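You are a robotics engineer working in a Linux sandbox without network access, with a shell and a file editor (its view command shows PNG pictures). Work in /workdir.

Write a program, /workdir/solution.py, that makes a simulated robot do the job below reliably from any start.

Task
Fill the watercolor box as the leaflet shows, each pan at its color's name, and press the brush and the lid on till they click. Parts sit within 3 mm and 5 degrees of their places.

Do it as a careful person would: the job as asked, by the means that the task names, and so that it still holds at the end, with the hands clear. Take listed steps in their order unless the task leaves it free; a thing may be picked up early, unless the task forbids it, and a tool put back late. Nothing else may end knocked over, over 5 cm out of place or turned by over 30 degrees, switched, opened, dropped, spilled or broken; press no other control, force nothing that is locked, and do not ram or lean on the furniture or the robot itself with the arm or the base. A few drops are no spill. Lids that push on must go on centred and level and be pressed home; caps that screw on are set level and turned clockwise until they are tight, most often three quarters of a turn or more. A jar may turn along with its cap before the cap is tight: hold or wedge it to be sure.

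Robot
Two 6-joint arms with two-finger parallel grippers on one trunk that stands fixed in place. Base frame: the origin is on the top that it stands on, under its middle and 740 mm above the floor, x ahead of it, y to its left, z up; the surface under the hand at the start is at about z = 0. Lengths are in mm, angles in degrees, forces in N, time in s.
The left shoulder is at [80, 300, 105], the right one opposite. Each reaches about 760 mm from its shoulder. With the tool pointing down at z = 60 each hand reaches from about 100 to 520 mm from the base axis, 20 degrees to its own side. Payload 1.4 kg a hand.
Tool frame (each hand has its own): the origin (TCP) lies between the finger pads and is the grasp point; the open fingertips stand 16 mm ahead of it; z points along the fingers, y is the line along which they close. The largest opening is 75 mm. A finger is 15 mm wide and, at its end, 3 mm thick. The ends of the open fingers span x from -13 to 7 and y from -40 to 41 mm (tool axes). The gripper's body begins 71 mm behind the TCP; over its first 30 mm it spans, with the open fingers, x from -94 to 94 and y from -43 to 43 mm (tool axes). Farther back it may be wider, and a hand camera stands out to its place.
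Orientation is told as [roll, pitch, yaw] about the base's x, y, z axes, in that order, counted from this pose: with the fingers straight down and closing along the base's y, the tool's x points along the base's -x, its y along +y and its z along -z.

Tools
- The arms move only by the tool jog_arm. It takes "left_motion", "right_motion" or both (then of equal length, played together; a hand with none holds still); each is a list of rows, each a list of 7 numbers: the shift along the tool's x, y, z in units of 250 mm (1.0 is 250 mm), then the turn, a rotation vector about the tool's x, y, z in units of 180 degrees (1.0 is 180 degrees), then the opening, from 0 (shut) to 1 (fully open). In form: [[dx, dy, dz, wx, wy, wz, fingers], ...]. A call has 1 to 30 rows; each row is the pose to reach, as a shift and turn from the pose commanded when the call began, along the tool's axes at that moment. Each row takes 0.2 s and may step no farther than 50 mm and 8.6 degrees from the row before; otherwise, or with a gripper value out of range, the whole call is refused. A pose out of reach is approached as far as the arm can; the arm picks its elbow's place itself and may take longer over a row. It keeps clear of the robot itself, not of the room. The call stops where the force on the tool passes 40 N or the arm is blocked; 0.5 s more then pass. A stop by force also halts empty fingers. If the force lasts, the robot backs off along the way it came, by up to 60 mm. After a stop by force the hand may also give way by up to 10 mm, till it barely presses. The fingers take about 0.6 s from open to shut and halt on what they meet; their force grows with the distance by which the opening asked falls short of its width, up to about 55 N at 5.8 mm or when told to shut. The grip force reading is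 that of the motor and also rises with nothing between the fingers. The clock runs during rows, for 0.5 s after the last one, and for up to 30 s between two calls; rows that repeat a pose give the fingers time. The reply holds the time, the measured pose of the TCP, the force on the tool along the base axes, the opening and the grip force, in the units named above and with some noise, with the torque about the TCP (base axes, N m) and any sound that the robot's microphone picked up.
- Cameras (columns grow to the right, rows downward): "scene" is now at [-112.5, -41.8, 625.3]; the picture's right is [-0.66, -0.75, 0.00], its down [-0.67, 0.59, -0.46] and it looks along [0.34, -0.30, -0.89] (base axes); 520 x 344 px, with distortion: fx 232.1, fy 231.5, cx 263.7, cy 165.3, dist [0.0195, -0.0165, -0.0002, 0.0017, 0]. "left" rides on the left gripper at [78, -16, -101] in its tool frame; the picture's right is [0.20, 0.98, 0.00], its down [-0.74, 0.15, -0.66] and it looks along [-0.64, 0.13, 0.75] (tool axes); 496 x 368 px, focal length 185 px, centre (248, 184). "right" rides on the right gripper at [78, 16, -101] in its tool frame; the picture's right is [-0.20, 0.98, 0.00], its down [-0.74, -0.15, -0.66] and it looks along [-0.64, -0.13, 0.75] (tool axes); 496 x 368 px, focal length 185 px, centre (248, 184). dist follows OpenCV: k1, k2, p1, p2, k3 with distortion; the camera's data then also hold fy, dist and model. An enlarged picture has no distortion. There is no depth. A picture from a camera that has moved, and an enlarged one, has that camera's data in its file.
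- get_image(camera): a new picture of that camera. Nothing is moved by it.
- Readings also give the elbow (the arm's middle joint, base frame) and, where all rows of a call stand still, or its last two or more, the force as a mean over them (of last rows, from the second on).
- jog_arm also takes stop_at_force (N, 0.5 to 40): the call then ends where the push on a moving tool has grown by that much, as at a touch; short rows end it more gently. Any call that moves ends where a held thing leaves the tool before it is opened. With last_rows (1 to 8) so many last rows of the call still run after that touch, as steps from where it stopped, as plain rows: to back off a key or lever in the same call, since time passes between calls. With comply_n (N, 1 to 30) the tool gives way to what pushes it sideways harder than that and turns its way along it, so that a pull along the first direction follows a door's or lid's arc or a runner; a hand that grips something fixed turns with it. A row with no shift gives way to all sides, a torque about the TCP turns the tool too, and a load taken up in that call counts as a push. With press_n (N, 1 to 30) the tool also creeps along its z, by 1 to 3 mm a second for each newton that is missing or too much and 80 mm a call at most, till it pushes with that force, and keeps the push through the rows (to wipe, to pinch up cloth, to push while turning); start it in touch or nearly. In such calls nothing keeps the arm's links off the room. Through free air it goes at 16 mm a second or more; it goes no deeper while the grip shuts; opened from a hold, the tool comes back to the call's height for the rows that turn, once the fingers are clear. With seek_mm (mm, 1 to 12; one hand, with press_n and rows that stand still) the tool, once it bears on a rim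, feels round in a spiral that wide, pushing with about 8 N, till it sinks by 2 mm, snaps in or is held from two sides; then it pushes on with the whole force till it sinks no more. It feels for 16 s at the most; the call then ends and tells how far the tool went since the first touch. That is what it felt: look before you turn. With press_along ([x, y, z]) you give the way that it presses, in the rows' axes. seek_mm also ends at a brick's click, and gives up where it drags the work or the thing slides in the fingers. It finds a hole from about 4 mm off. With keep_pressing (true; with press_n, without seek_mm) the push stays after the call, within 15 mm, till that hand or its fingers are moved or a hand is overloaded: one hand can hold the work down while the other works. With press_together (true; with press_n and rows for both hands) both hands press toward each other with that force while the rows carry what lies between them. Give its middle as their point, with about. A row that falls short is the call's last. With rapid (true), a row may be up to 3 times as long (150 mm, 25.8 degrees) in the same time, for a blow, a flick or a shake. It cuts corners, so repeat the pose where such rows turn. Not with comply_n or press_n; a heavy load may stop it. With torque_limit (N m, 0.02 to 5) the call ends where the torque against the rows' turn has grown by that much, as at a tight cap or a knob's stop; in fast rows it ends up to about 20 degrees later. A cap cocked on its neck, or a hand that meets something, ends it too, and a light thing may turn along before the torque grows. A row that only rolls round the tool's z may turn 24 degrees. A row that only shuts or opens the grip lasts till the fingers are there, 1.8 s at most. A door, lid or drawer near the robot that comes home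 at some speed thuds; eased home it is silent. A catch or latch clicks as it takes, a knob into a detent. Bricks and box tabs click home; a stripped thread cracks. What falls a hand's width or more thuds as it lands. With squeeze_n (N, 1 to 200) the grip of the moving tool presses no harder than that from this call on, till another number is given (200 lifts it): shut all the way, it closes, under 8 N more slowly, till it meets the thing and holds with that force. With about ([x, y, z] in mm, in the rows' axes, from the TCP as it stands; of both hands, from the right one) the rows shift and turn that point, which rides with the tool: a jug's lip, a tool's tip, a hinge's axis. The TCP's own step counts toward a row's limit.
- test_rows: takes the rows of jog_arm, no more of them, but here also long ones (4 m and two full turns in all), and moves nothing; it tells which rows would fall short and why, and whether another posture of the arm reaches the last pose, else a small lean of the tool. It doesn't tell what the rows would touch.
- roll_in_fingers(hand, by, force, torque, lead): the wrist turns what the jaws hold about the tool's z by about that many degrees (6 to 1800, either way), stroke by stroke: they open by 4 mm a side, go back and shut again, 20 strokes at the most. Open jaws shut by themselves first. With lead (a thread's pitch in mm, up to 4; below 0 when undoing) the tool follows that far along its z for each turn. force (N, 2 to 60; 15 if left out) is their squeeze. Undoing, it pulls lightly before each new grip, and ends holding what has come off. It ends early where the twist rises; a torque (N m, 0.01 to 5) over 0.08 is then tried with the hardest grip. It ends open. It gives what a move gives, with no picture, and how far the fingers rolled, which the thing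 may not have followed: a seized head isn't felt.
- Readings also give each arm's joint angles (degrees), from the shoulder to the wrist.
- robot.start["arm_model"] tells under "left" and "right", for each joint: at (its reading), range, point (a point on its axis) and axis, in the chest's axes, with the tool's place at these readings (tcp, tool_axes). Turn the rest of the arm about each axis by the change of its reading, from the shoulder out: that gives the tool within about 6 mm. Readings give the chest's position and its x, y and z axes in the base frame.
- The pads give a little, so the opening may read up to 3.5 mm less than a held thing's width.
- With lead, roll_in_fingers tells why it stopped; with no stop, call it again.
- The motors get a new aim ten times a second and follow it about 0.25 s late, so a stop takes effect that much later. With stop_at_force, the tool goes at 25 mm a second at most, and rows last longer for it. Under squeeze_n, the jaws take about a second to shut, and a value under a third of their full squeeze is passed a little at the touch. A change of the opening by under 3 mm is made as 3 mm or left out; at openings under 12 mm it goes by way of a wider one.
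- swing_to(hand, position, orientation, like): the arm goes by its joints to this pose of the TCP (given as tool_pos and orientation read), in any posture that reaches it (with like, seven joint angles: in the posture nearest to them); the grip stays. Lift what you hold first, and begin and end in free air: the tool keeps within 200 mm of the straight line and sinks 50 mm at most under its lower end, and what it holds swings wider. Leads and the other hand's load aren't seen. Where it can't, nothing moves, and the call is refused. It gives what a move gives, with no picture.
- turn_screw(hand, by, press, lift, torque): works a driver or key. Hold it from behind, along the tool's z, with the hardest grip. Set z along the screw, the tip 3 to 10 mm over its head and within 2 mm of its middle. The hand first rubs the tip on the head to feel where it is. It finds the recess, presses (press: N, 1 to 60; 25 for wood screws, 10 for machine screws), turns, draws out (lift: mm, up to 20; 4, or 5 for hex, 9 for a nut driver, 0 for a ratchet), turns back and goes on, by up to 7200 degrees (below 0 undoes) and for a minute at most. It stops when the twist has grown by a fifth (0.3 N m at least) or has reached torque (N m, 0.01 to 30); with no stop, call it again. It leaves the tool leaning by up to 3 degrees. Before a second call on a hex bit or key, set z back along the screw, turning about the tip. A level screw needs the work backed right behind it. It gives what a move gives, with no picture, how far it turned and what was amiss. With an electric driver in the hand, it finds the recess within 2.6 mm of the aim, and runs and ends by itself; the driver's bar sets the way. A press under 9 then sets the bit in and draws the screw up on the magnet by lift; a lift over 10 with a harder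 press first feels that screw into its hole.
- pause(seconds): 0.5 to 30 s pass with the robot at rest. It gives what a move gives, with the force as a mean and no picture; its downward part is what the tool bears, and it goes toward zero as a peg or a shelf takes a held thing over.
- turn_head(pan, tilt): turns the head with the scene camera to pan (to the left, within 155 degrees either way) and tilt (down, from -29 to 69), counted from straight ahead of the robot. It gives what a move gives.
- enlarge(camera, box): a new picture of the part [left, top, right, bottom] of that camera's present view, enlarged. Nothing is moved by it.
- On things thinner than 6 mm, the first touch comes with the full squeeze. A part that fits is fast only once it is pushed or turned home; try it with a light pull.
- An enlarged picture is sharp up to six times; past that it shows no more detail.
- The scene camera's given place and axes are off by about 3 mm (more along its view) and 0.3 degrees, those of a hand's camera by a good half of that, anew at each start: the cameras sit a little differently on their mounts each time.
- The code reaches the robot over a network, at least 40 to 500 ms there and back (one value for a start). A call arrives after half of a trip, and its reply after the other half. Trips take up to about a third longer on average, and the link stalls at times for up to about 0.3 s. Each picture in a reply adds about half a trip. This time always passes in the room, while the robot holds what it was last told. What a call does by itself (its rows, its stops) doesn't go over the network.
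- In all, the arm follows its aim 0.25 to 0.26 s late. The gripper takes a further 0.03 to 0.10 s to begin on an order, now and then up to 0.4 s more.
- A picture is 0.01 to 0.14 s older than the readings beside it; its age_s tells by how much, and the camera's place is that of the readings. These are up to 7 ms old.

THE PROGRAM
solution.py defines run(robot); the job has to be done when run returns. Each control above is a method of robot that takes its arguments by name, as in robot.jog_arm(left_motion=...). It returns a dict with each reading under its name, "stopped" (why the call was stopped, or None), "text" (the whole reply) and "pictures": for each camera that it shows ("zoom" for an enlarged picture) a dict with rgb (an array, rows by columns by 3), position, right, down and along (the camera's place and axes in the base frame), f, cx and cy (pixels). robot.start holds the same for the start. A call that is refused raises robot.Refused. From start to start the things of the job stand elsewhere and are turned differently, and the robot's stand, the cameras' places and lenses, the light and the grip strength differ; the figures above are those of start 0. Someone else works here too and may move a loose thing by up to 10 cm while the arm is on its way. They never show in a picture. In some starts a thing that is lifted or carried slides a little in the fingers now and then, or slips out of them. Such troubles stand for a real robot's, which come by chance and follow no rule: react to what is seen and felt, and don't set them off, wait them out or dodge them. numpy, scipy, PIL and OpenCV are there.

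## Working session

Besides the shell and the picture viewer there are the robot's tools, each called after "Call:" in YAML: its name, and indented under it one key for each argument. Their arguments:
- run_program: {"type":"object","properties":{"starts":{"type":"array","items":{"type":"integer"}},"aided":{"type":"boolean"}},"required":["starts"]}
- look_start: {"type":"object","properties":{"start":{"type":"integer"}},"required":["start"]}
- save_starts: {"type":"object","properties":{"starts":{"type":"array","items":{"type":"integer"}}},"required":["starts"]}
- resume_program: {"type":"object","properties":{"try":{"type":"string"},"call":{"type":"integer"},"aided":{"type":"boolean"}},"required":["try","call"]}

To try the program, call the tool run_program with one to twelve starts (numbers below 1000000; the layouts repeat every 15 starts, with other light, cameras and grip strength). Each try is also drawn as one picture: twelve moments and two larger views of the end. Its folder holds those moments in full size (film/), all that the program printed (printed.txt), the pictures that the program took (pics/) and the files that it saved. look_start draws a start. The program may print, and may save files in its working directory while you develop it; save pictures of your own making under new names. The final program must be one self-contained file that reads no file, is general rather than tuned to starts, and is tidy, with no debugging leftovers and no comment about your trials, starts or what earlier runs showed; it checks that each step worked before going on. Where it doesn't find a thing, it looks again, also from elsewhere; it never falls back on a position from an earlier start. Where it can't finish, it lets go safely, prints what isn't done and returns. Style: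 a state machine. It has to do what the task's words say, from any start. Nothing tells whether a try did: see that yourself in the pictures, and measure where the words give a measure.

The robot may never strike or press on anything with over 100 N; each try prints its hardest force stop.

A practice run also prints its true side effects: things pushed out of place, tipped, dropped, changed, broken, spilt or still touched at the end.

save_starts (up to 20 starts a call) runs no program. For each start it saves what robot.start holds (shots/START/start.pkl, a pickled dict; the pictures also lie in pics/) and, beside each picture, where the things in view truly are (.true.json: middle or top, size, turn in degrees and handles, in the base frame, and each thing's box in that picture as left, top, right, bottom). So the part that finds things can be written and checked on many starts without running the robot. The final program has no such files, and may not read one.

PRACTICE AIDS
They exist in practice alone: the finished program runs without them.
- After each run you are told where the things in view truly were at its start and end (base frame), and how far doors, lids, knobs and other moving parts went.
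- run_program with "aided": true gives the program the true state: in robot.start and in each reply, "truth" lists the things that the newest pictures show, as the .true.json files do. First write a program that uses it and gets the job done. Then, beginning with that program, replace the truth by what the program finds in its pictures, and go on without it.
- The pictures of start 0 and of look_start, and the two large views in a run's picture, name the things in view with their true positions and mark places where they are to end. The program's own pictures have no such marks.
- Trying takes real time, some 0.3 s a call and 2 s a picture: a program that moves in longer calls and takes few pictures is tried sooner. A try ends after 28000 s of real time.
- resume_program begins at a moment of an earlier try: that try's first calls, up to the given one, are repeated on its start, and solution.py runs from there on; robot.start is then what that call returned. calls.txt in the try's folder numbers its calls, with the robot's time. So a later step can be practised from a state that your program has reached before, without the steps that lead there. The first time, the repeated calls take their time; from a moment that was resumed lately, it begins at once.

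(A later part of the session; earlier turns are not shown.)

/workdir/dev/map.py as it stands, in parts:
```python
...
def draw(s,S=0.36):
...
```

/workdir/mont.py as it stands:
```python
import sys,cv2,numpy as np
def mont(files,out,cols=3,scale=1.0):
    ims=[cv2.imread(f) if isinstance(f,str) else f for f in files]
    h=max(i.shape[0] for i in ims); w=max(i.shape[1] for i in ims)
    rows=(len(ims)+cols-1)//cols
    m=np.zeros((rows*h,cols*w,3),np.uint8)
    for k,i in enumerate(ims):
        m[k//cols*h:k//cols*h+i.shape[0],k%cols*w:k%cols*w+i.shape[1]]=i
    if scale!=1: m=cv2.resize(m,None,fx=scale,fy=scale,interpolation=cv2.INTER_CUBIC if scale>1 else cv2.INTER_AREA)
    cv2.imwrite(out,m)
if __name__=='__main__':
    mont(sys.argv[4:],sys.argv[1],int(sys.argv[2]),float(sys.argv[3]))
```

```bash
cd /workdir/dev; cat lib.py x0.py mk.py t.py t2.py
```

```text
import glob,sys,pickle,json,time
sys.path.insert(0,'/workdir')
from mont import mont
for f in sorted(glob.glob('/workdir/src/p*.py')): exec(compile(open(f).read(),f,'exec'))
np.set_printoptions(suppress=True,linewidth=200,precision=2)
def q6(hand,j):
    s=-SIDE[hand]
    return np.array([s*j[0],j[1],j[3],j[4],s*(j[5]-90),s*j[6]])
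def start(s): return pickle.load(open(f'/workdir/shots/{s}/start.pkl','rb'))
def truth(s):
    th={}
    for c in ['scene','left','right']:
        for t in json.load(open(f'/workdir/shots/{s}/pics/000_{c}.true.json'))['things']: th[t['name']]=t
    return th
def loadpic(f):
    p=json.load(open(f[:-4]+'.json')); p['rgb']=cv2.imread(f)[:,:,::-1]; return View.of(p)
def dots(im,px,col=(0,255,0),s=1,r=10):
    for u in px.reshape(-1,2):
        if abs(u).max()<5000: cv2.circle(im,(int((u[0]*s-.5)*16),int((u[1]*s-.5)*16)),r,col,-1,cv2.LINE_AA,4)
    return im
def bgr(v,s=1): return cv2.resize(v.rgb[:,:,::-1],None,fx=s,fy=s,interpolation=cv2.INTER_CUBIC)
def data(run): return pickle.load(open(f'/workdir/runs/{run}/data.pkl','rb'))
def texture(v,pose,xr,yr,s=8,g=2):
    xs=np.arange(xr[0],xr[1],1/s); ys=np.arange(yr[1],yr[0],-1/s)
    P=np.stack(list(np.meshgrid(xs,ys))+[np.zeros((len(ys),len(xs)))],-1)
    im=np.ascontiguousarray(sample(v.rgb,v.show(carry(pose,P.reshape(-1,3))).reshape(P.shape[:2]+(2,)))[:,:,::-1])
    for x in range(int(np.ceil(xr[0]/g))*g,int(xr[1]),g):
        for y in range(int(np.ceil(yr[0]/g))*g,int(yr[1]),g):
            im[int(round((yr[1]-y)*s))%len(ys),int(round((x-xr[0])*s))%len(xs)]=(0,255,0) if x%(5*g) and y%(5*g) else (255,0,255)
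    return im
def overlay(v,outline,pose,s=1):
    p,sh=edge_points(outline,carry(inverse(pose),v.camera[:3,3]))
    return dots(bgr(v,s),v.show(carry(pose,p[sh])),s=s,r=12)
def cover_of(hand,tool,width,blocks=()):
    b=hand_balls(hand,round(width)); return (carry(tool,b[:,:3]),b[:,3]+0.7),blocks
def residuals(v,outline,pose,cover,layer='white',reach=0.8):
    eye=v.camera[:3,3]; p,sh=edge_points(outline,carry(inverse(pose),eye)); P=carry(pose,p)
    px=v.show(P); use=sh&~hidden(eye,P,*cover)&v.holds(px,3)
    al=v.show(carry(pose,p+outline[:,ALONG]*.1))-px; ac=np.c_[al[:,1],-al[:,0]]/np.hypot(*al.T)[:,None]
    sc=v.focal/carry(inverse(v.camera),P)[:,2]
    o,s=edge_offsets(v,layer,px,ac,max(1.5,reach*np.median(sc))); return o/sc,s,use
def sloop(size,nominal,z,step,bright='inside',shows='all',at=(0,0)):
    o=loop(nominal,(0,0,z),step,bright,shows); o[:,:2]=o[:,:2]*np.array(size)/nominal+at; return o
def tune(make,x0,things,views,layer='white',reaches=(1.5,1,.7,.5,.5),far=330,wts=0.01,fixz=True):
    """things: list of (x,y,yaw,z,[views])"""
    n=len(x0); x=np.r_[x0,np.ravel([t[:3] for t in things])]; xi=x.copy()
    for reach in reaches:
        M=[]
        for k,t in enumerate(things):
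            pose=flat(*x[n+3*k:n+3+3*k],t[3]); O=make(x[:n])
            for v,cov in (t[4] if len(t)>4 else views):
                if np.linalg.norm(v.camera[:3,3]-pose[:3,3])>far or not v.holds(v.show(pose[:3,3]),5): continue
                o,s,u=residuals(v,O,pose,cov,layer,reach); u&=s>0.15
                p,_=edge_points(O,carry(inverse(pose),v.camera[:3,3]))
                P=carry(pose,p); px=v.show(P); al=v.show(carry(pose,p+O[:,ALONG]*.1))-px; ac=np.c_[al[:,1],-al[:,0]]/np.hypot(*al.T)[:,None]
                sc=v.focal/carry(inverse(v.camera),P)[:,2]
                M.append((k,v,u,(px+ac*(o*sc)[:,None])[u],ac[u]))
        def f(y):
            O=make(y[:n]); out=[]
            for k,v,u,m,ac in M:
                pose=flat(*y[n+3*k:n+3+3*k],things[k][3]); p,_=edge_points(O[u],carry(inverse(pose),v.camera[:3,3]))
                out.append(((v.show(carry(pose,p))-m)*ac).sum(1))
            return np.concatenate(out+[(y-xi)*wts])
        r=least_squares(f,x,loss='soft_l1',f_scale=.3,max_nfev=12); x=r.x
    print(len(M),len(r.fun),np.median(abs(r.fun)).round(2),x[:n]); print((x-xi)[n:].reshape(-1,3).round(1).tolist())
    return x
def replay(s,run='007',quiet=False):
    S=start(s); D=data(f'{run}_start{s}')
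    class R: start=S
    arm=Arm(R,'right'); th=truth(s); T=flat(*th['watercolor tray']['centre'][:2],th['watercolor tray']['yaw'])
    d=[d for d in D if d[0] in COLOURS][1]; arm.width=d[5]; arm.find_fingertips(View(*d[1][1]))
    def views(d,i):
        arm.joints=d[3]; vs=[View(*x) for x in i]
        for v in vs: v.camera=arm.pose@arm.mount
        return vs
    for d in D:
        if d[0]=='tray':
            v=views(d,[d[1]]); g=v[0].camera@inverse(d[1][2])@d[4]
            f=fit_outline(v,OUTLINES['tray'],g,(20,20,10,3,3,5),4,cover_of('right',arm.pose,75)); arm.learn(f.pose,T,(1,1,.6,.2,.2,.25))
        if d[0] in COLOURS and apart(d[6],d[7])<3:
            v=views(d,d[1])[1:]; O=OUTLINES['pan']
            pl=grid(np.arange(-6,6.1,1),np.arange(-6,6.1,1),(-2,0,2))+(*d[6][:2,3],yaw_of(d[6])); g=flat(*pl[outline_contrast(v[0],O[::2],pl,2).argmax()])
            f=fit_outline(v,O,g,(5,5,3,1.5,1.5,3),1,cover_of('right',arm.pose,d[5]))
            if not quiet: print(d[0][:4],'%.2f'%f.share,motion_of(inverse(d[6])@f.pose),f.spread)
            arm.learn(f.pose,d[6],(1,1,1,2,2,.6))
    return {d[0]:(views(d,d[1]),cover_of('right',arm.pose,d[5]),d[6]) for d in D if d[0] not in('tray','survey')}
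def tune6(make,x0,obs,layer,reaches=(3,2,1.2,.8,.6,.5),wts=0.01):
    """obs: list of (view,pose,cover,spread6); free pose for each picture"""
    n=len(x0); x=np.r_[x0,np.zeros(6*len(obs))]; xi=x.copy(); W=np.r_[np.zeros(n)+wts,np.concatenate([0.5/np.array(o[3],float) for o in obs])]
    for reach in reaches:
        M=[]; O=make(x[:n])
        for k,(v,p0,cov,_) in enumerate(obs):
            pose=p0@nudge(x[n+6*k:n+6+6*k]); o,s,u=residuals(v,O,pose,cov,layer,reach); u&=s>0.15
            p,_=edge_points(O,carry(inverse(pose),v.camera[:3,3]))
            P=carry(pose,p); px=v.show(P); al=v.show(carry(pose,p+O[:,ALONG]*.1))-px; ac=np.c_[al[:,1],-al[:,0]]/np.hypot(*al.T)[:,None]
            sc=v.focal/carry(inverse(v.camera),P)[:,2]
            M.append((k,v,u,(px+ac*(o*sc)[:,None])[u],ac[u]))
        def f(y):
            O=make(y[:n]); out=[]
            for k,v,u,m,ac in M:
                pose=obs[k][1]@nudge(y[n+6*k:n+6+6*k]); p,_=edge_points(O[u],carry(inverse(pose),v.camera[:3,3]))
                out.append(((v.show(carry(pose,p))-m)*ac).sum(1))
            return np.concatenate(out+[(y-xi)*W])
        r=least_squares(f,x,loss='soft_l1',f_scale=.4,max_nfev=8); x=r.x
    print(len(M),len(r.fun),np.median(abs(r.fun)).round(2),x[:n]); print(x[n:].reshape(-1,6).round(1))
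    return x[:n],[o[1]@nudge(m) for o,m in zip(obs,x[n:].reshape(-1,6))]
KEY={'vial':'amber vial','cup':'steel water cup','dish':'square mixing dish','brush':'travel brush','lid':'clear lid','tray':'watercolor tray'}
def tpose(th,name):
    t=th.get(KEY.get(name,name+' paint pan'))
    if t: return flat(t['centre'][0],t['centre'][1],t['yaw'],t['centre'][2] if name=='brush' else t['foot_top_z'][0])
def fake_arms(s,joints=None):
    class R: start=start(s%15)
    arms={h:Arm(R,h) for h in SIDE}
    for h in joints or (): arms[h].joints=joints[h]
    return arms
def surveys(run):
    s=int(run.split('start')[1]); S=[d for d in data(run) if d[0]=='survey']
    return [(View(*d[1]),list(fake_arms(s,d[2]).values())) for d in S],S[-1][3],S[0][4]
import pickle,time
np.set_printoptions(suppress=True,linewidth=200,precision=2)
KEY={'vial':'amber vial','cup':'steel water cup','dish':'square mixing dish','brush':'travel brush','lid':'clear lid','tray':'watercolor tray'}
def pack(v): return (v.rgb,(v.focal,*v.middle),v.camera)
class Spy:
    def __init__(s,robot):
        s.r=robot; s.start=robot.start; s.Refused=robot.Refused; s.truth={}; s.eat(robot.start)
    def eat(s,r):
        for t in r.get('truth') or []: s.truth[t['name']]=t
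        if 'left_tool_pos' in r: s.last=r
    def __getattr__(s,n):
        def f(**k):
            r=getattr(s.r,n)(**k); s.eat(r); return r
        return f
    def pose(s,name):
        t=s.truth.get(KEY.get(name,name+' paint pan'))
        if t: return flat(t['centre'][0],t['centre'][1],t['yaw'],t['centre'][2] if name=='brush' else t['foot_top_z'][0])
class Exp:
    def __init__(s,robot):
        s.robot=robot=Spy(robot); s.arms={h:Arm(robot,h) for h in SIDE}; s.parts=job_parts(); s.data=[]
        s.by={p.name:p for p in s.parts}
        v=View.of(robot.start['pictures']['scene'])
        s.leaflet,_=find_leaflet([v],[robot_mask(v,s.arms.values())]); s.sync()
    def sync(s):
        s.tray=s.robot.pose('tray')
        for p in s.parts: p.pose=s.robot.pose(p.name)
    def room(s,arm,skip=None):
        B=blocks_of('tray',s.tray)+blocks_of('leaflet',s.leaflet)
        for p in s.parts:
            if p.pose is not None and p is not skip: B+=blocks_of(p.kind,p.pose)
        o=[a for a in s.arms.values() if a is not arm][0].balls()
        return Room(arm,B,(np.vstack([o[0],POLE_BALLS[:,:3]]),np.r_[o[1],POLE_BALLS[:,3]]))
    def go(s,arm,q,opening=None,skip=None,load=None):
        b=hand_balls(arm.hand,round(opening or arm.opening))
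        if load is not None: b=np.vstack([b,load])
        w=s.room(arm,skip).route(q,b)
        if w is None: return False
        arm.follow(w,opening); return True
    def park(s,arm,swings=(100,80,60,40,20,0)):
        for sw in swings:
            if s.go(arm,np.r_[sw*SIDE[arm.hand],PARKED[1:]]): return sw
    def tiles(s,n=3,k=2.5):
        W,H=520,344; w,h=W/k,H/k
        v=View.joined([View.of(s.robot.enlarge(camera='scene',box=[int(x),int(y),int(x+w),int(y+h)])['pictures']['zoom']) for y in np.linspace(0,H-h,n) for x in np.linspace(0,W-w,n)])
        s.data.append(('survey',pack(v),{h:a.joints for h,a in s.arms.items()},dict(s.robot.truth),s.leaflet)); return v
    def cover(s,arm):
        m,r=arm.balls(); return (m[20:],r[20:]+1),()
    def see_tray(s,arm,learn=True):
        v=arm.look(); G=[s.tray]
        if arm.looks<2:
            pl=grid(np.arange(-40,41,4),np.arange(-40,41,4),np.arange(-8,9,2))+(*s.tray[:2,3],yaw_of(s.tray))
            sc=outline_contrast(v,OUTLINES['tray'][::4],pl,3); G+=[flat(*p) for p in pl[np.argsort(-sc)[:6]]]
        f=max((fit_outline([v],OUTLINES['tray'],g,(20,20,10,3,3,5),8,s.cover(arm)) for g in G),key=lambda f:f.share)
        s.data.append(('tray',pack(v),arm.hand,arm.joints,f.pose,f.share))
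        if f.share<0.5: print('tray?',f.share,f.count); return None
        return arm.learn(f.pose,s.tray,(1,1,.6,.2,.2,.25))
    def calib(s,arm):
        for rolls in ((0,30,-30),(70,50,30),(-70,-50,-30)):
            for q in vantages(s.room(arm),s.tray[:3,3],110,rolls):
                if s.go(arm,q): s.see_tray(arm); break
    def near(s): return s.arms['left' if s.tray[1,3]>0 else 'right']
    def save(s): pickle.dump(s.data,open('data.pkl','wb'))
    def pick_pose(s,arm,p):
        c=grip_costs(s.room(arm,p),p.kind,p.pose,12,1)+np.array([g.cost for g in grips(p.kind)])[:,None]
        i,j=np.unravel_index(c.argmin(),c.shape)
        return (grips(p.kind)[i],twins(p.kind)[j]) if np.isfinite(c[i,j]) else (None,None)
    def fingers(s):
        for a in s.arms.values():
            print('tips',a.find_fingertips(a.look(carry(a.pose,(0,0,8)),2.5)),motion_of(a.mount@inverse(a.told_mount))[:3])
    def plan(s,arm,p):
        r=s.room(arm,p); G=grips(p.kind); TW=twins(p.kind)
        a=grip_costs(r,p.kind,p.pose,12,1); b=grip_costs(r,p.kind,s.tray@p.seat,4,0.3)
        c=a.min(1)+b.min(1)+[g.cost for g in G]; i=c.argmin()
        assert np.isfinite(c[i]); return G[i],TW[a[i].argmin()],TW[b[i].argmin()]
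    def see(s,arm,p,spread=(5,5,3,1,1,3)):
        v=arm.look(carry(p.pose,BLOCKS[p.kind][-1][0][:3,3]),2 if p.kind in('lid','brush') else 3); O=OUTLINES[p.kind]; L=LAYERS[p.kind]
        pl=grid(np.arange(-8,8.1,1),np.arange(-8,8.1,1),(-2,0,2))+(*p.pose[:2,3],yaw_of(p.pose))
        O2=O[::2].copy(); O2[:,2]+=p.pose[2,3]; g=flat(*pl[outline_contrast(v,O2,pl,2,L).argmax()],p.pose[2,3])
        f=fit_outline([v],O,g,spread,1.5,s.cover(arm),L); s.data.append((p.name,[pack(v)],arm.hand,arm.joints,arm.pose,arm.width,p.pose,f.pose))
        print(p.name,'see %.2f'%f.share,motion_of(inverse(p.pose)@f.pose)); return f
    def pick(s,arm,p,g,tw,squeeze=40):
        assert s.go(arm,arm.posture_for(approach(p.pose@tw@g.tool,p.kind)[0]),g.width+14)
        f=s.see(arm,p); z=p.pose[2,3]
        seen=arm.learn(f.pose,p.pose,(1,1,1,2,2,1)) if p.kind=='pan' else f.pose
        y0=yaw_of(p.pose); p.pose=levelled(seen,seen[2,3] if p.kind=='pan' else z)
        if p.kind in('vial','cup'): p.pose=flat(*p.pose[:2,3],y0)
        tool=p.pose@tw@g.tool
        r=arm.slide(approach(tool,p.kind)[1],tool,step=7)
        e=motion_of(inverse(tool)@arm.pose); arm.set_fingers(0,squeeze_n=squeeze)
        arm.held=inverse(arm.pose)@p.pose@tw; print(' grasp',r['stopped'],e,'w',arm.width,s.robot.last[arm.hand+'_grip_force'],arm.force); s.see_held(arm,p)
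        arm.slide(*approach(tool,p.kind)[::-1])
    def see_held(s,arm,p,spread=(2,2,1,1,1,2),v=None):
        g=arm.pose@arm.held; v=v or arm.look(carry(g,BLOCKS[p.kind][-1][0][:3,3]),2 if p.kind in('lid','brush') else 3.5); g=arm.pose@arm.held
        f=fit_outline([v],OUTLINES[p.kind],g,spread,3,s.cover(arm),LAYERS[p.kind]); s.data.append(('held',pack(v),p.name,arm.pose,arm.width,f.pose))
        print(' held %.2f'%f.share,motion_of(inverse(g)@f.pose),'tool',(inverse(arm.pose)@f.pose)[:3,3]); arm.held=inverse(arm.pose)@f.pose
    def fit_tray(s,arm,p,learn=False):
        v=arm.look(); c=s.cover(arm)[0],([] if p.kind=='lid' else blocks_of(p.kind,arm.pose@arm.held))+sum([blocks_of(o.kind,o.pose) for o in s.parts if o.done and o.kind!='pan'],[])+[block((21,33,11.5),(0,0,0))[0:0] or (o.pose@shift(z=5.5),np.array([11,17,5.5]),0) for o in s.parts if o.done and o.kind=='pan']
        f=fit_outline([v],tray_outline(s.parts),s.tray,(4,4,2,.7,.7,1),4,c); s.data.append(('tray',pack(v),arm.hand,arm.joints,f.pose,f.share))
        s.seen=arm.learn(f.pose,s.tray,(1,1,.6,.2,.2,.25)) if learn else f.pose; return f
    def off(s,arm,p,tw,tag=''):
        f=s.fit_tray(arm,p); e=motion_of(inverse(s.seen@p.seat@tw)@arm.pose@arm.held); t=s.robot.pose(p.name); T=s.robot.pose('tray')
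        print(' ',tag,'%.2f'%f.share,e,'F',arm.force,'true',motion_of(inverse(T@p.seat@tw)@t)[:3].round(1)); return e
    def bring(s,arm,p,tw,height=9):
        tool=s.tray@p.seat@tw@inverse(arm.held)
        assert s.go(arm,arm.posture_for(approach(tool,p.kind)[0]),skip=p,load=load_balls(p.kind,arm.held))
        s.fit_tray(arm,p,True); s.see_held(arm,p)
        tool=s.seen@p.seat@tw@inverse(arm.held); arm.slide(approach(tool,p.kind)[1]); arm.slide(shift(z=height)@tool)
        for i in range(4):
            e=s.off(arm,p,tw,'align')
            if abs(e[:2]).max()<0.25 and abs(e[5])<0.35: break
            arm.slide(shift(z=height)@s.seen@p.seat@tw@inverse(arm.held))
    def release(s,arm,p,g):
        arm.set_fingers(g.width+4); arm.slide(*approach(arm.pose,p.kind)[::-1]); p.done=True; p.pose=s.tray@p.seat
        arm.look(); t=s.robot.truth[KEY.get(p.name,p.name+' paint pan')]; print(' end',t['foot_top_z'],t['tilt'],s.robot.truth[KEY['tray']]['centre'],s.robot.truth[KEY['tray']]['yaw']); s.tray=s.robot.pose('tray')
    def insert(s,arm,p,tw,err=0):
        tool=s.tray@p.seat@tw@inverse(arm.held)
        assert s.go(arm,arm.posture_for(approach(tool,p.kind)[0]),skip=p,load=load_balls(p.kind,arm.held))
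        s.fit_tray(arm,p,True); s.see_held(arm,p); rs=np.random.RandomState(len(s.data))
        for k in range(4):
            room=s.room(arm,p); H=[45,135,225,315]
            L=[room.left_at(arm.posture_for(s.seen@p.seat@corner_first(p.kind,h)[[0,3,6]]@tw@inverse(arm.held)),hand_balls(arm.hand,round(arm.width+1))).min() for h in H]
            h=H[np.argsort(L)[::-1][k%2]]; C=corner_first(p.kind,h)
            T=lambda:s.seen@p.seat@C@tw@inverse(arm.held)
            arm.slide(approach(s.seen@p.seat@tw@inverse(arm.held),p.kind)[1],T()[0]); s.fit_tray(arm,p)
            e=shift(*rs.uniform(-err,err,2)); r=arm.trace(np.r_[[e@T()[0]],e@T()])
            o=s.off(arm,p,tw,f'try{k} h{h} L{np.round(L)} e{e[:2,3]} {r["stopped"]}'); s.see_held(arm,p)
            if (inverse(s.seen@p.seat)@arm.pose@arm.held)[2,3]<3.5: return
def said(r): return [l for l in r['text'].split('\n') if not l.startswith(('left_','right_','chest','head','right joints','left joints','t:'))]
import sys,glob
parts=[open(f).read() for f in sorted(glob.glob('/workdir/src/p*.py'))]+[open('/workdir/dev/'+f).read() for f in sys.argv[1:]]
open('/workdir/solution.py','w').write('\n\n\n'.join(p.strip('\n') for p in parts)+'\n')
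compile(open('/workdir/solution.py').read(),'solution.py','exec')
from lib import *
def freemask(v,arms,L):
    m=robot_mask(v,arms)
    pts=np.vstack([carry(L@LEAFLET_SHEET,grid((-210,210),(0,297),(0,))),carry(L,grid((-210,210),(0,190),(0,)))])
    cv2.fillConvexPoly(m,cv2.convexHull(v.show(pts).astype(np.int32)),1)
    return 1-m
if __name__=='__main__':
  for s in (15,16,18,20,23):
    V,th,L=surveys(f'014_start{s}'); v,arms=V[1]; t0=time.time()
    sal=standing_out(v,freemask(v,arms,L)); out=[]
    if s==15: cv2.imwrite('/workdir/pics/m.png',np.where((sal>0.3)[...,None],bgr(v),bgr(v)//3))
    for kind in SEARCHES:
        t0=time.time(); P=likely_poses(v,sal,kind,17 if kind=='brush' else 0)
        for n in (COLOURS if kind=='pan' else (kind,)):
            d=[apart(p,tpose(th,n)) for p in P]; out.append(f'{n[:4]}:{np.argmin(d)}/{min(d):.0f}')
        out.append(f'({time.time()-t0:.1f}s)')
    print(s,*out)
from lib import *
ims=[]; O=OUTLINES['brush']
G=[(-76,-74.5),(-74.5,-66),(-66,-56),(-56,36),(36.5,37),(58,59),(59,65),(65,75)]
for run,hand in (('011_start3','right'),('011_start9','right'),('011_start5','left')):
    for d in data(run):
        if d[0]=='snap' and d[2] in('brush done','brush in'):
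            v=View(*d[1]); cov=cover_of(hand,d[3],d[4])
            T=fit_outline([v],OUTLINES['tray'],d[5]['tray'],(10,10,5,2,2,2),6,cov); rel=inverse(d[5]['tray'])@d[5]['brush']; 
            zt=[t for t in [rel[2,3]]][0]; g=T.pose@rel
            f=fit_outline([v],O,g,(3,1,.3,.01,1.5,1),2.5,cov,'red'); o,s,u=residuals(v,O,f.pose,cov,'red'); u&=s>.1
            print(run,d[2],'%.2f %.2f'%(T.share,f.share),rel[:3,3].round(1),motion_of(inverse(T.pose)@f.pose).round(1),f.spread[0].round(2),[round(float(np.median(o[u&(O[:,0]>a)&(O[:,0]<b)])),1) if (u&(O[:,0]>a)&(O[:,0]<b)).any() else None for a,b in G])
            if d[2]=='brush done': ims.append(overlay(v,O,f.pose,4)[:900,650:1350])
mont(ims,'/workdir/pics/m.png',3,0.8)
```

```bash
cd /workdir/dev; cat x2.py x3.py x4.py x5.py map.py; ls ../runs; ls ../pics | tail -40
```

```text
def tz(E,p): return E.robot.truth[KEY.get(p.name,p.name+' paint pan')]
def stats(E,arm):
    rs=np.random.RandomState(1)
    V={'A':(3.5,2.2,2.4,4),'B':(2.5,2,2,4),'C':(3.5,2.5,3.2,6),'P':(0,0,2.5,0)}
    for n in ('orange','yellow','vial','dish','cup'):
        p=E.by[n]
        try:
            p.pose=E.robot.pose(n); g,a,tw=E.plan(arm,p); print(n,g.width,round(g.cost,1)); E.pick(arm,p,g,a)
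            if arm.width<g.width-4: print('missed'); arm.set_fingers(60); continue
            tool=E.tray@p.seat@tw@inverse(arm.held)
            assert E.go(arm,arm.posture_for(approach(tool,p.kind)[0]),skip=p,load=load_balls(p.kind,arm.held))
            E.fit_tray(arm,p,True); E.see_held(arm,p)
            for k,name in enumerate('ABCP'*3+'AAA'):
                room=E.room(arm,p); H=np.array([45,135,225,315])
                L=np.array([room.left_at(arm.posture_for(E.seen@p.seat@corner_first(p.kind,h,*V[name])[[0,3,7]]@tw@inverse(arm.held)),hand_balls(arm.hand,round(arm.width+1))).min() for h in H])
                h=rs.choice(H[L>min(-1,L.max()-1)]); C=corner_first(p.kind,h,*V[name])
                T=lambda:E.seen@p.seat@C@tw@inverse(arm.held)
                arm.slide(shift(z=9)@arm.pose if k else approach(tool,p.kind)[1],shift(z=4)@T()[0],T()[0]); E.fit_tray(arm,p)
                if name=='P': arm.slide(T()[0]); E.fit_tray(arm,p)
                e=shift(*rs.uniform(-1,1,2),rs.uniform(-.7,.7)) if name!='P' and k<12 else np.eye(4)
                r=arm.trace(e@T())
                f=E.fit_tray(arm,p); o=motion_of(inverse(E.seen@p.seat@tw)@arm.pose@arm.held); t=tz(E,p); tt=E.robot.truth[KEY['tray']]; E.tray=E.robot.pose('tray')
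                print('TRY',n,name,h,e[:3,3].round(1),r['stopped'],'%.2f'%f.share,o.round(1),'F',arm.force,'z',t['foot_top_z'][0],tt['centre'][:2],tt['yaw'])
                if k%4==3: E.see_held(arm,p)
                if k>=12 and t['foot_top_z'][0]<9: break
            E.release(arm,p,g)
        except (Trouble,AssertionError) as e:
            print('TROUBLE',repr(e)); arm.set_fingers(arm.width+5); arm.slide(arm.pose@shift(z=-40))
def snap(E,arm,tag,point=None,zoom=1):
    v=arm.look(point,zoom); E.data.append(('snap',pack(v),tag,arm.pose,arm.width,{n:E.robot.pose(n) for n in ('lid','brush','tray')},getattr(arm,'held',None))); return v
def down(arm): return (arm.pose[:3,:3].T@(0,0,-1)).tolist()
def brush(E,arm):
    p=E.by['brush']; p.pose=E.robot.pose('brush'); g,a,tw=E.plan(arm,p); print('brush',g.cost); E.pick(arm,p,g,a)
    tool=E.tray@p.seat@tw@inverse(arm.held)
    assert E.go(arm,arm.posture_for(shift(z=15)@approach(tool,p.kind)[0]),skip=p,load=load_balls(p.kind,arm.held))
    E.fit_tray(arm,p,True); E.see_held(arm,p)
    for h in (14,11):
        arm.slide(shift(z=h)@E.seen@p.seat@tw@inverse(arm.held)); E.off(arm,p,tw,'over')
    base=E.seen@p.seat@tw@inverse(arm.held)
    for h in (8,5,2,-1,-4,-8):
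        pre=arm.pose; r=arm.slide(shift(z=h)@base,step=3); print(h,said(r),arm.force); E.off(arm,p,tw,'down'); print(tz(E,p))
        if 'click' in r['text'].lower(): break
    snap(E,arm,'brush in'); E.see_held(arm,p); E.release(arm,p,g); snap(E,arm,'brush done'); print(tz(E,p))
def lid_views(E,arm):
    p=E.by['lid']; p.pose=E.robot.pose('lid')
    for rolls in ((0,30,-30),(70,50,30),(-70,-50,-30)):
        for q in vantages(E.room(arm),p.pose[:3,3]+(0,0,50),110,rolls):
            if E.go(arm,q): snap(E,arm,'lid view'); snap(E,arm,'lid view',p.pose[:3,3]+(0,0,50),3); break
def lid(E,arm,mode):
    p=E.by['lid']; lid_views(E,arm); p.pose=E.robot.pose('lid'); g,a,tw=E.plan(arm,p); print('lid',g.cost)
    tool=p.pose@a@g.tool; assert E.go(arm,arm.posture_for(approach(tool,'lid')[0]),g.width+20); snap(E,arm,'lid hover')
    arm.slide(approach(tool,'lid')[1],tool,step=7); arm.set_fingers(0,squeeze_n=55); snap(E,arm,'lid grasped'); arm.held=inverse(arm.pose)@E.robot.pose('lid')@a
    if abs(wrap(yaw_of(arm.pose@arm.held)-yaw_of(p.pose@a)))>90: arm.held=arm.held@turn(Z,180)
    print('w',arm.width,motion_of(arm.held)); snap(E,arm,'lid grasped',carry(arm.pose,(0,0,8)),3)
    arm.slide(shift(z=50)@arm.pose); snap(E,arm,'lid lifted'); print(tz(E,p))
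    tool=E.tray@p.seat@tw@inverse(arm.held)
    assert E.go(arm,arm.posture_for(shift(z=45)@tool),skip=p,load=load_balls('lid',arm.held))
    f=E.fit_tray(arm,p,True); print('tray',f.share); snap(E,arm,'lid over'); snap(E,arm,'lid over',carry(arm.pose,(0,0,8)),3)
    for h in (14,10):
        arm.slide(shift(z=h)@E.seen@p.seat@tw@inverse(arm.held)); E.off(arm,p,tw,'over'); print(tz(E,p))
    snap(E,arm,'lid near'); base=E.seen@p.seat@tw@inverse(arm.held)
    r=arm.slide(shift(z=3)@base,step=3); print(said(r)); E.off(arm,p,tw,'down'); print(tz(E,p)); snap(E,arm,'lid touch')
    for k in range(3):
        r=arm.play([arm.read_pose]*3,press_n=mode[0],seek_mm=mode[1],press_along=down(arm)); print(said(r),arm.force); E.off(arm,p,tw,'seek'); print(tz(E,p)); snap(E,arm,'lid seek')
        if 'click' in r['text'].lower(): break
    arm.set_fingers(30); arm.slide(shift(z=40)@arm.pose); snap(E,arm,'lid done'); print(tz(E,p)); lid_views(E,arm)
def drag(E,arm,press):
    p=E.by['lid']; lid_views(E,arm); b=arm_base(arm.hand)[:3,3]; room=E.room(arm,p)
    for k in range(2):
        p.pose=E.robot.pose('lid'); best=None
        pts=carry(p.pose,grid(np.linspace(-115,115,11),np.linspace(-55,55,5),(LID_TOP,)))
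        for c in pts[np.argsort(np.hypot(*(pts-b)[:,:2].T))[:3]]:
            out=np.degrees(np.arctan2(*(c-b)[1::-1]))
            for lean in (20,30,40,50,60):
                for roll in (0,60,-60,90,-90):
                    tool=flat(c[0],c[1],out,c[2])@turn(Y,-lean)@turn(Z,roll)@DOWN@shift(z=-16)
                    q=arm.posture_for(np.array([shift(z=25)@tool,tool]))
                    if E.room(arm).left_at(q[:1],hand_balls(arm.hand,0))[0]>10 and room.left_at(q,hand_balls(arm.hand,0)).min()>0 and (best is None or lean<best[0]): best=lean,roll,tool,q
        print('drag',best[:2],best[2][:3,3]); tool=best[2]
        assert E.go(arm,best[3][0],0); snap(E,arm,'drag hover')
        for h in (8,2,-2,-press):
            r=arm.slide(shift(z=h)@tool,step=3); print(h,(arm.pose[2,3]-tool[2,3]).round(1),arm.force)
        d=(b-tool[:3,3])*(1,1,0); d/=np.linalg.norm(d); d=turn(Z,-SIDE[arm.hand]*-30)[:3,:3]@d; P=shift(z=-press)@tool; p0=arm.pose
        r=arm.trace([shift(*d*s)@P for s in np.arange(5,46,5)]); print(said(r),arm.force,(arm.pose-p0)[:3,3]); snap(E,arm,'dragged')
        arm.slide(shift(z=30)@arm.pose); snap(E,arm,'drag done'); print('lid moved',(E.robot.pose('lid')-p.pose)[:3,3],yaw_of(E.robot.pose('lid'))-yaw_of(p.pose)); press+=3
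def traydrag(E,arm):
    E.sync(); c=carry(E.tray,(26,0,DECK)); b=arm_base(arm.hand)[:3,3]; out=np.degrees(np.arctan2(*(c-b)[1::-1]))
    tool=flat(c[0],c[1],out,c[2])@turn(Y,-25)@DOWN@shift(z=-16)
    assert E.go(arm,arm.posture_for(shift(z=40)@tool),0)
    arm.slide(shift(z=5)@tool,shift(z=-5)@tool,step=5); print(arm.force)
    r=arm.trace([shift(s*.3,s*-SIDE[arm.hand]*-1,-5)@tool for s in np.arange(5,75,5)]); print(said(r),arm.force); arm.slide(shift(z=40)@arm.pose); arm.look(); print('tray moved',(E.robot.pose('tray')-E.tray)[:3,3])
def run(robot):
    E=Exp(robot); t0=time.time(); x=round(E.tray[0,3])
    try:
        E.fingers(); arm=E.near(); other=[a for a in E.arms.values() if a is not arm][0]; E.park(other,(0,)); E.calib(arm); E.sync()
        if x in (293,503,284,485): stats(E,arm)
        elif x in (239,211,210,256):
            try: brush(E,arm)
            except (Trouble,AssertionError) as e: print('TROUBLE',repr(e))
            lid(E,arm,{239:(15,4),211:(25,6),210:(10,8),256:(20,3)}[x])
        else:
            drag(E,arm,3)
            if x==508: traydrag(E,arm)
    finally:
        pickle.dump({h:(a.errors,a.knowledge,a.mount,a.told_mount) for h,a in E.arms.items()},open('arms.pkl','wb'))
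        E.save(); print('real',round(time.time()-t0)); print(' '*1500)
def tz(E,p): return E.robot.truth[KEY.get(p.name,p.name+' paint pan')]
def snap(E,arm,tag,point=None,zoom=1):
    v=arm.look(point,zoom); E.data.append(('snap',pack(v),tag,arm.pose,arm.width,{n:E.robot.pose(n) for n in ('lid','brush','tray')},getattr(arm,'held',None))); return v
def down(arm): return (arm.read_pose[:3,:3].T@(0,0,-1)).tolist()
def stroke(E,arm,c,lean,roll,opening,press,d,length):
    p=E.by['lid']; b=arm_base(arm.hand)[:3,3]; out=np.degrees(np.arctan2(*(c-b)[1::-1]))
    tool=flat(c[0],c[1],out,c[2])@turn(Y,-lean)@turn(Z,roll)@DOWN@shift(z=-16)
    q=arm.posture_for(shift(z=20)@tool)
    if not joint_room(q)>0: print('no reach',lean,roll); return
    if not E.go(arm,q,opening,skip=p): print('no way',lean,roll); return
    arm.slide(shift(z=5)@tool); F0=arm.force; z0=arm.pose[2,3]
    r=arm.play([arm.read_pose]*5,press_n=press,press_along=down(arm)); F1=arm.force; p0=arm.pose; P=arm.read_pose
    r2=arm.play([shift(*d*s)@P for s in np.arange(3,length+1,3)],press_n=press,press_along=down(arm)); F2=arm.force; mv=(arm.pose-p0)[:3,3]
    snap(E,arm,'dragged'); arm.play(between(arm.read_pose,shift(*(b-c)*(1,1,0)/70)@shift(z=35)@arm.read_pose,10)); E.robot.get_image(camera='scene')
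    n=E.robot.pose('lid'); print('STROKE lean',lean,'roll',roll,'open',opening,'press',press,'dz %.1f'%(p0[2,3]-tool[2,3]),F1-F0,F2-F0,'tool',mv.round(0),'lid',(n-p.pose)[:3,3],round(yaw_of(n)-yaw_of(p.pose)),r['stopped'],r2['stopped']); p.pose=n
    return r,r2
def near_tests(E,arm,V):
    p=E.by['lid']; sg=1
    for k,(lean,roll,opening,press) in enumerate(V):
        p.pose=E.robot.pose('lid'); b=arm_base(arm.hand)[:3,3]
        c=min(carry(p.pose,[(95,0,40),(-95,0,40)]),key=lambda c:np.linalg.norm(c-b)); d=(c-p.pose[:3,3])*(1,1,0); d/=np.linalg.norm(d)
        r=stroke(E,arm,c,lean,roll,opening,press,d*sg,24); sg=-sg
        if k==0 and r: print(said(r[0]),said(r[1]))
def far_tests(E,arm,V):
    p=E.by['lid']
    for k,(roll,opening,press) in enumerate(V):
        p.pose=E.robot.pose('lid'); b=arm_base(arm.hand)[:3,3]
        c=min(carry(p.pose,grid(np.linspace(-112,112,11),np.linspace(-52,52,5),(40,))),key=lambda c:np.linalg.norm(c-b)); d=(b-c)*(1,1,0); d/=np.linalg.norm(d)
        out=np.degrees(np.arctan2(*(c-b)[1::-1])); print('dist',np.hypot(*(c-b)[:2]))
        for lean in (20,30,40,50,60):
            tool=flat(c[0],c[1],out,c[2])@turn(Y,-lean)@turn(Z,roll)@DOWN@shift(z=-16)
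            if joint_room(arm.posture_for(shift(z=20)@tool))>5: break
        stroke(E,arm,c,lean,roll,opening,press,d,24)
def tray_move(E,arm):
    E.sync(); best=None
    for tw in (0,180):
        for lean in (0,15,-15):
            tool=E.tray@shift(42.5,0,17)@turn(Z,tw)@turn(Y,-lean)@DOWN@shift(z=-16); q=arm.posture_for(shift(z=35)@tool)
            if joint_room(q)>5 and best is None: best=tool,q
    assert E.go(arm,best[1],35); E.see_tray(arm); arm.slide(best[0]); arm.set_fingers(0,squeeze_n=40); print('w',arm.width)
    arm.slide(shift(30,-95*SIDE[arm.hand])@shift(z=0.5)@arm.pose,step=6); print(arm.force); arm.set_fingers(35); arm.slide(shift(z=50)@arm.pose); arm.look(); print('tray moved',(E.robot.pose('tray')-E.tray)[:3,3])
def rows_test(E,arm):
    p=E.by['vial']
    for yaw in (0,60,-60):
      for lean in (0,-20):
        b=arm_base(arm.hand)[:3,3]; c=p.pose[:3,3]; out=np.degrees(np.arctan2(*(c-b)[1::-1]))
        tool=flat(c[0],c[1],out,10)@turn(Y,-lean)@turn(Z,yaw)@DOWN@shift(z=-16); q=arm.posture_for(np.array([shift(z=60)@tool,tool]))
        if joint_room(q).min()>0:
            rows=[[*(motion_of(inverse(arm.read_pose)@x)/((250,)*3+(180,)*3)).tolist(),0.5] for x in tool_pose(arm.hand,q)]
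            r=E.robot.test_rows(**{arm.hand+'_motion':rows}); print(yaw,lean,q[1].round(0),{k:v for k,v in r.items() if k not in('truth',)})
        else: print(yaw,lean,'no ik',q[1])
def run(robot):
    E=Exp(robot); t0=time.time(); x=round(E.tray[0,3]); print(x)
    try:
        E.fingers(); arm=E.near(); other=[a for a in E.arms.values() if a is not arm][0]; E.park(other,(0,)); E.calib(arm); E.sync()
        if x==293: rows_test(E,arm); near_tests(E,arm,[(0,0,0,4),(0,0,0,4),(0,0,0,12),(0,0,0,12),(0,0,0,25),(0,0,0,25)])
        elif x in(239,211,210):
            if E.tray[1,3]>0: tray_move(E,arm)
            else: near_tests(E,arm,[(30,0,0,8),(30,0,0,8),(30,0,40,8),(30,0,40,8),(30,80,0,8),(30,80,0,8)])
        else: far_tests(E,arm,[(0,0,6),(0,0,15),(80,0,6),(80,0,15),(0,40,10),(80,0,28)])
    finally:
        E.save(); print('real',round(time.time()-t0)); print(' '*1500)
def tz(E,p): return E.robot.truth[KEY.get(p.name,p.name+' paint pan')]
def snap(E,arm,tag,point=None,zoom=1):
    v=arm.look(point,zoom); E.data.append(('snap',pack(v),tag,arm.pose,arm.width,{n:E.robot.pose(n) for n in ('lid','brush','tray')},getattr(arm,'held',None))); return v
def down(arm): return (arm.read_pose[:3,:3].T@(0,0,-1)).tolist()

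def attempt(E,arm,kind,D,way,length):
    p=E.by['lid']; E.robot.get_image(camera='scene'); p.pose=E.robot.pose('lid'); b=arm_base(arm.hand)[:3,3]
    near=lambda pts:min(carry(p.pose,pts),key=lambda c:np.linalg.norm(c-b))
    opening={'tip':0,'tip0':0,'pad':34,'wedge':40,'corner':50}[kind]
    ins={'tip':15,'tip0':15,'pad':8,'wedge':10,'corner':9}[kind]
    c=near(grid((ins-130.5,130.5-ins),(ins-70.5,70.5-ins),(40,))); out=np.degrees(np.arctan2(*(c-b)[1::-1]))
    best=None
    for lean in ((40,45,50,55,60,65) if kind in('pad','wedge') else (20,25,30,35,40,45,50,55,60,65)):
        for sg in (1,-1):
            if kind=='corner':
                k=carry(inverse(p.pose),c); o=yaw_of(p.pose)+np.degrees(np.arctan2(-np.sign(k[1]),-np.sign(k[0])))
                tool=flat(c[0],c[1],o,18)@turn(Y,-lean)@DOWN@shift(z=-14)
            else: tool=flat(c[0],c[1],out,c[2])@turn(Y,-lean)@turn(Z,0 if kind=='tip0' else 90*sg)@DOWN@shift(z=-16)
            if kind in('pad','wedge'):
                up=np.sign(tool[2,1]); tool=tool@shift(y=-up*(opening/2 if kind=='pad' else 13))
            q=arm.posture_for(np.array([shift(z=30)@tool,tool,shift(z=-D)@tool]))
            if best is None and joint_room(q).min()>8 and E.room(arm,p).left_at(q,hand_balls(arm.hand,opening)).min()>0: best=lean,tool,q
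    if best is None: print(kind,'no pose',np.hypot(*(c-b)[:2])); return
    lean,tool,q=best
    if not E.go(arm,q[0],opening,skip=p): print('no way'); return
    arm.slide(shift(z=4)@tool); F0=arm.force; snap(E,arm,'drag '+kind)
    d=(b-c)*(1,1,0); d/=np.linalg.norm(d); d=turn(Z,way)[:3,:3]@d
    if kind in('wedge','corner'):
        arm.slide(tool); arm.set_fingers(0,squeeze_n=10); print(' w',arm.width)
    if D>=0:
        arm.slide(shift(z=-D)@tool,step=5); F1=arm.force; p0=arm.pose
        r=arm.trace([shift(*d*s)@shift(z=-D)@tool for s in np.arange(6,length+1,6)])
    F2=arm.force; mv=(arm.pose-p0)[:3,3]; snap(E,arm,'dragged'); w=arm.width; E.robot.get_image(camera='scene'); m=E.robot.pose('lid')
    if kind in('wedge','corner'): arm.set_fingers(opening+10)
    arm.play(between(arm.read_pose,shift(*(b-c)*(1,1,0)/70)@shift(z=45)@arm.read_pose,10)); E.robot.get_image(camera='scene')
    n=E.robot.pose('lid'); print(kind,'dist %d'%np.hypot(*(c-b)[:2]),'lean',lean,'D',D,'way',way,'dz %.1f'%(p0[2,3]-tool[2,3]),F1-F0,F2-F0,'tool',mv.round(0),'lid',(m-p.pose)[:2,3],(n-p.pose)[:2,3],round(yaw_of(n)-yaw_of(p.pose)),r['stopped'],w)
def run(robot):
    E=Exp(robot); t0=time.time(); x=round(E.tray[0,3]); print(x)
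    try:
        arm=E.arms['right']; arm.find_fingertips(arm.look(carry(arm.pose,(0,0,8)),2.5)); E.park(E.arms['left'],(0,)); E.calib(arm); E.sync()
        V={503:[('tip',12,60,60),('tip',25,60,60),('pad',12,30,60),('tip',25,0,60)],
           523:[('pad',12,70,60),('pad',25,70,60),('wedge',0,40,42),('tip',35,0,60)],
           485:[('corner',0,70,42),('tip0',15,70,60),('tip',15,70,60),('pad',8,0,48)],
           508:[('wedge',0,70,42),('tip',8,70,60),('tip',20,70,60),('corner',0,0,42),('pad',15,0,48)]}[x]
        for v in V:
            try: attempt(E,arm,*v)
            except Trouble as e: print(v,e)
    finally:
        E.save(); print('real',round(time.time()-t0)); print(' '*1500)
def tz(E,p): return E.robot.truth[KEY.get(p.name,p.name+' paint pan')]
def snap(E,arm,tag,point=None,zoom=1):
    v=arm.look(point,zoom); E.data.append(('snap',pack(v),tag,arm.pose,arm.width,{n:E.robot.pose(n) for n in ('lid','brush','tray')},getattr(arm,'held',None))); return v
def down(arm): return (arm.read_pose[:3,:3].T@(0,0,-1)).tolist()

def attempt(E,arm,press,way,length,lean0):
    p=E.by['lid']; E.robot.get_image(camera='scene'); p.pose=E.robot.pose('lid'); b=arm_base(arm.hand)[:3,3]
    c=min(carry(p.pose,grid((-108,108),(-48,48),(40,))),key=lambda c:np.linalg.norm(c-b)); out=np.degrees(np.arctan2(*(c-b)[1::-1]))
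    best=None
    for lean in (20,25,30,35,40,45,50,55,60,65):
        for sg in (1,-1):
            tool=flat(c[0],c[1],out,c[2])@turn(Y,-lean)@turn(Z,90*sg)@DOWN@shift(z=-16)
            q=arm.posture_for(np.array([shift(z=30)@tool,tool]))
            if best is None and joint_room(q).min()>8 and q[:,2].min()>lean0 and E.room(arm,p).left_at(q,hand_balls(arm.hand,0)).min()>0: best=lean,tool,q
    if best is None: print('no pose',np.hypot(*(c-b)[:2])); return
    lean,tool,q=best
    if not E.go(arm,q[0],0): print('no way'); return
    arm.slide(shift(z=2)@tool); F0=arm.force; snap(E,arm,'drag hover')
    d=(b-c)*(1,1,0); d/=np.linalg.norm(d); d=turn(Z,way)[:3,:3]@d; P=arm.read_pose; p0=arm.pose
    r=arm.play([P]*8+[shift(*d*s)@P for s in np.linspace(0,length,13)[1:]],press_n=press,press_along=down(arm))
    F2=arm.force; mv=(arm.pose-p0)[:3,3]; snap(E,arm,'dragged'); E.robot.get_image(camera='scene'); m=E.robot.pose('lid')
    arm.play(between(arm.read_pose,shift(z=45)@arm.read_pose,10)); E.robot.get_image(camera='scene')
    n=E.robot.pose('lid'); loc=carry(inverse(p.pose),c)
    print('dist %d'%np.hypot(*(c-b)[:2]),'lean',lean,'press',press,'way',way,F2-F0,'tool',mv.round(0),'spot',(carry(m,loc)-c)[:2].round(),(carry(n,loc)-c)[:2].round(),round(yaw_of(n)-yaw_of(p.pose)),r['stopped'])
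def rows_test(E,arm):
    b=arm_base(arm.hand)[:3,3]; out=[]
    assert E.go(arm,arm.posture_for(flat(b[0]+230,b[1],0,110)@DOWN))
    for roll in (0,50,-50,100,-100):
      for lean,side in ((0,0),(-15,0),(-30,0),(15,0),(0,25),(0,-25)):
        for z in (12,70):
            T=np.array([flat(b[0]+r,b[1],0,z)@turn(X,side)@turn(Y,-lean)@turn(Z,roll)@DOWN@shift(z=-16) for r in np.arange(260,39,-10)]); q=joints_for(arm.hand,T); ok=joint_room(q)>0
            if not ok.any(): continue
            rows=[[*(motion_of(inverse(arm.read_pose)@x)/((250,)*3+(180,)*3)).tolist(),0.5] for x in T[ok]]
            r=E.robot.test_rows(**{arm.hand+'_motion':rows}); out.append((roll,lean,side,z,q[ok],r['text']))
    pickle.dump(out,open('rows.pkl','wb'))
def run(robot):
    E=Exp(robot); t0=time.time(); x=round(E.tray[0,3])
    try:
        E.tiles()
        for a in E.arms.values(): a.find_fingertips(a.look(carry(a.pose,(0,0,8)),2.5)); print(E.park(a,(0,)),end=' ')
        E.tiles()
        for a in E.arms.values(): snap(E,a,'parked')
        arm=E.arms['right']
        if x==293: rows_test(E,arm)
        V={503:[(12,65,60,70),(20,65,60,70),(15,20,50,70)],523:[(20,70,60,65),(12,70,60,65),(25,20,50,65)],485:[(8,70,60,70),(15,70,60,90),(15,0,50,70)],457:[(15,70,60,70),(10,0,40,70)]}.get(x)
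        if V:
            E.calib(arm); E.sync()
            for v in V:
                try: attempt(E,arm,*v)
                except Trouble as e: print(v,e)
        robot.turn_head(pan=150,tilt=-20); robot.get_image(camera='scene')
    finally:
        E.save(); print('real',round(time.time()-t0))
from lib import *
LF=pickle.load(open('leaflets.pkl','rb'))
def draw(s,S=0.36):
    W,H=int(1750*S),int(1050*S); im=np.full((H,W,3),235,np.uint8)
    P=lambda p:np.c_[(875-np.asarray(p)[:,1])*S,(950-np.asarray(p)[:,0])*S].astype(np.int32)
    th=truth(s)
    for h in SIDE:
        b=arm_base(h)[:3,3]
        for r in (0,500,690,776): cv2.circle(im,tuple(int(v) for v in P([b])[0]),int(max(r,50)*S),(190,190,190),1)
    for n,t in th.items():
        p=flat(*t['centre'][:2],t['yaw']); sx,sy=np.array(t['size'][:2])/2
        cv2.polylines(im,[P(carry(p,[(sx,sy,0),(-sx,sy,0),(-sx,-sy,0),(sx,-sy,0)]))],True,(255,0,0) if 'lid' in n else (0,0,200) if 'brush' in n else (0,0,0),1)
        if 'tray' in n or 'brush' in n: cv2.circle(im,tuple(int(v) for v in P(carry(p,[(sx,0,0)]))[0]),3,(0,0,200),-1)
        if 'tray' not in n and 'lid' not in n and 'brush' not in n: cv2.putText(im,(n.split()[0][:2] if 'pan' in n else n.split()[-1][:1].upper()),tuple(int(v)+5 for v in P([t['centre']])[0]),0,0.3,(0,100,0))
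    L=LF[s]; L=L[0] if isinstance(L,tuple) else L
    if np.shape(L)!=(4,4): L=flat(*L[:3])
    cv2.polylines(im,[P(carry(L,[(210,0,0),(-210,0,0),(-210,190,0),(210,190,0)]))],True,(0,160,160),1)
    cv2.putText(im,str(s),(10,25),0,0.8,(0,0,0),2)
    return im
if __name__=='__main__':
    mont([draw(s) for s in (1,2,4,6,7,10)],'/workdir/pics/m.png',3,1)
002_start1
003_start5
004_start0
005_start4
005_start5
006_start5
006_start7
007_start0
007_start10
008_start0
009_start0
009_start4
010_start0
010_start4
011_start0
011_start2
011_start3
011_start4
011_start5
011_start6
011_start7
011_start9
012_start0
012_start3
012_start5
012_start6
012_start7
013_start2
013_start4
013_start6
013_start7
014_start15
014_start16
014_start17
014_start18
014_start19
014_start20
014_start22
014_start23
014_start25
014_start27
014_start28
a.png
b.png
m.png
m0.png
m1.png
m2.png
m3.png
s10.png
```

View /workdir/start0/pics/000_scene.png

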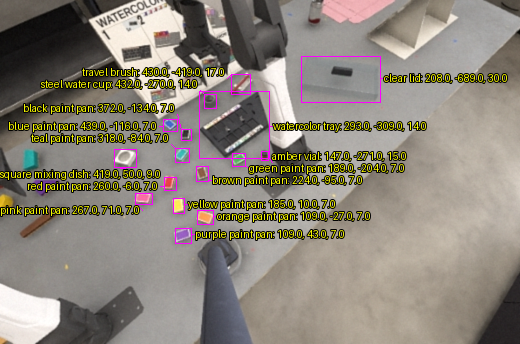

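```bash
cd /workdir/dev; python3 -c "
from map import *
mont([draw(s) for s in (1,2,4,6,7,10)],'/workdir/pics/m0.png',3,1)
mont([draw(s) for s in (0,3,5,8,9,11,12,13,14)],'/workdir/pics/m1.png',3,1)
"; cat ../mont.py; cat ../start0/pics/000_scene.true.json | head -c 1500
```

```text
import sys,cv2,numpy as np
def mont(files,out,cols=3,scale=1.0):
    ims=[cv2.imread(f) if isinstance(f,str) else f for f in files]
    h=max(i.shape[0] for i in ims); w=max(i.shape[1] for i in ims)
    rows=(len(ims)+cols-1)//cols
    m=np.zeros((rows*h,cols*w,3),np.uint8)
    for k,i in enumerate(ims):
        m[k//cols*h:k//cols*h+i.shape[0],k%cols*w:k%cols*w+i.shape[1]]=i
    if scale!=1: m=cv2.resize(m,None,fx=scale,fy=scale,interpolation=cv2.INTER_CUBIC if scale>1 else cv2.INTER_AREA)
    cv2.imwrite(out,m)
if __name__=='__main__':
    mont(sys.argv[4:],sys.argv[1],int(sys.argv[2]),float(sys.argv[3]))cat: ../start0/pics/000_scene.true.json: No such file or directory
```

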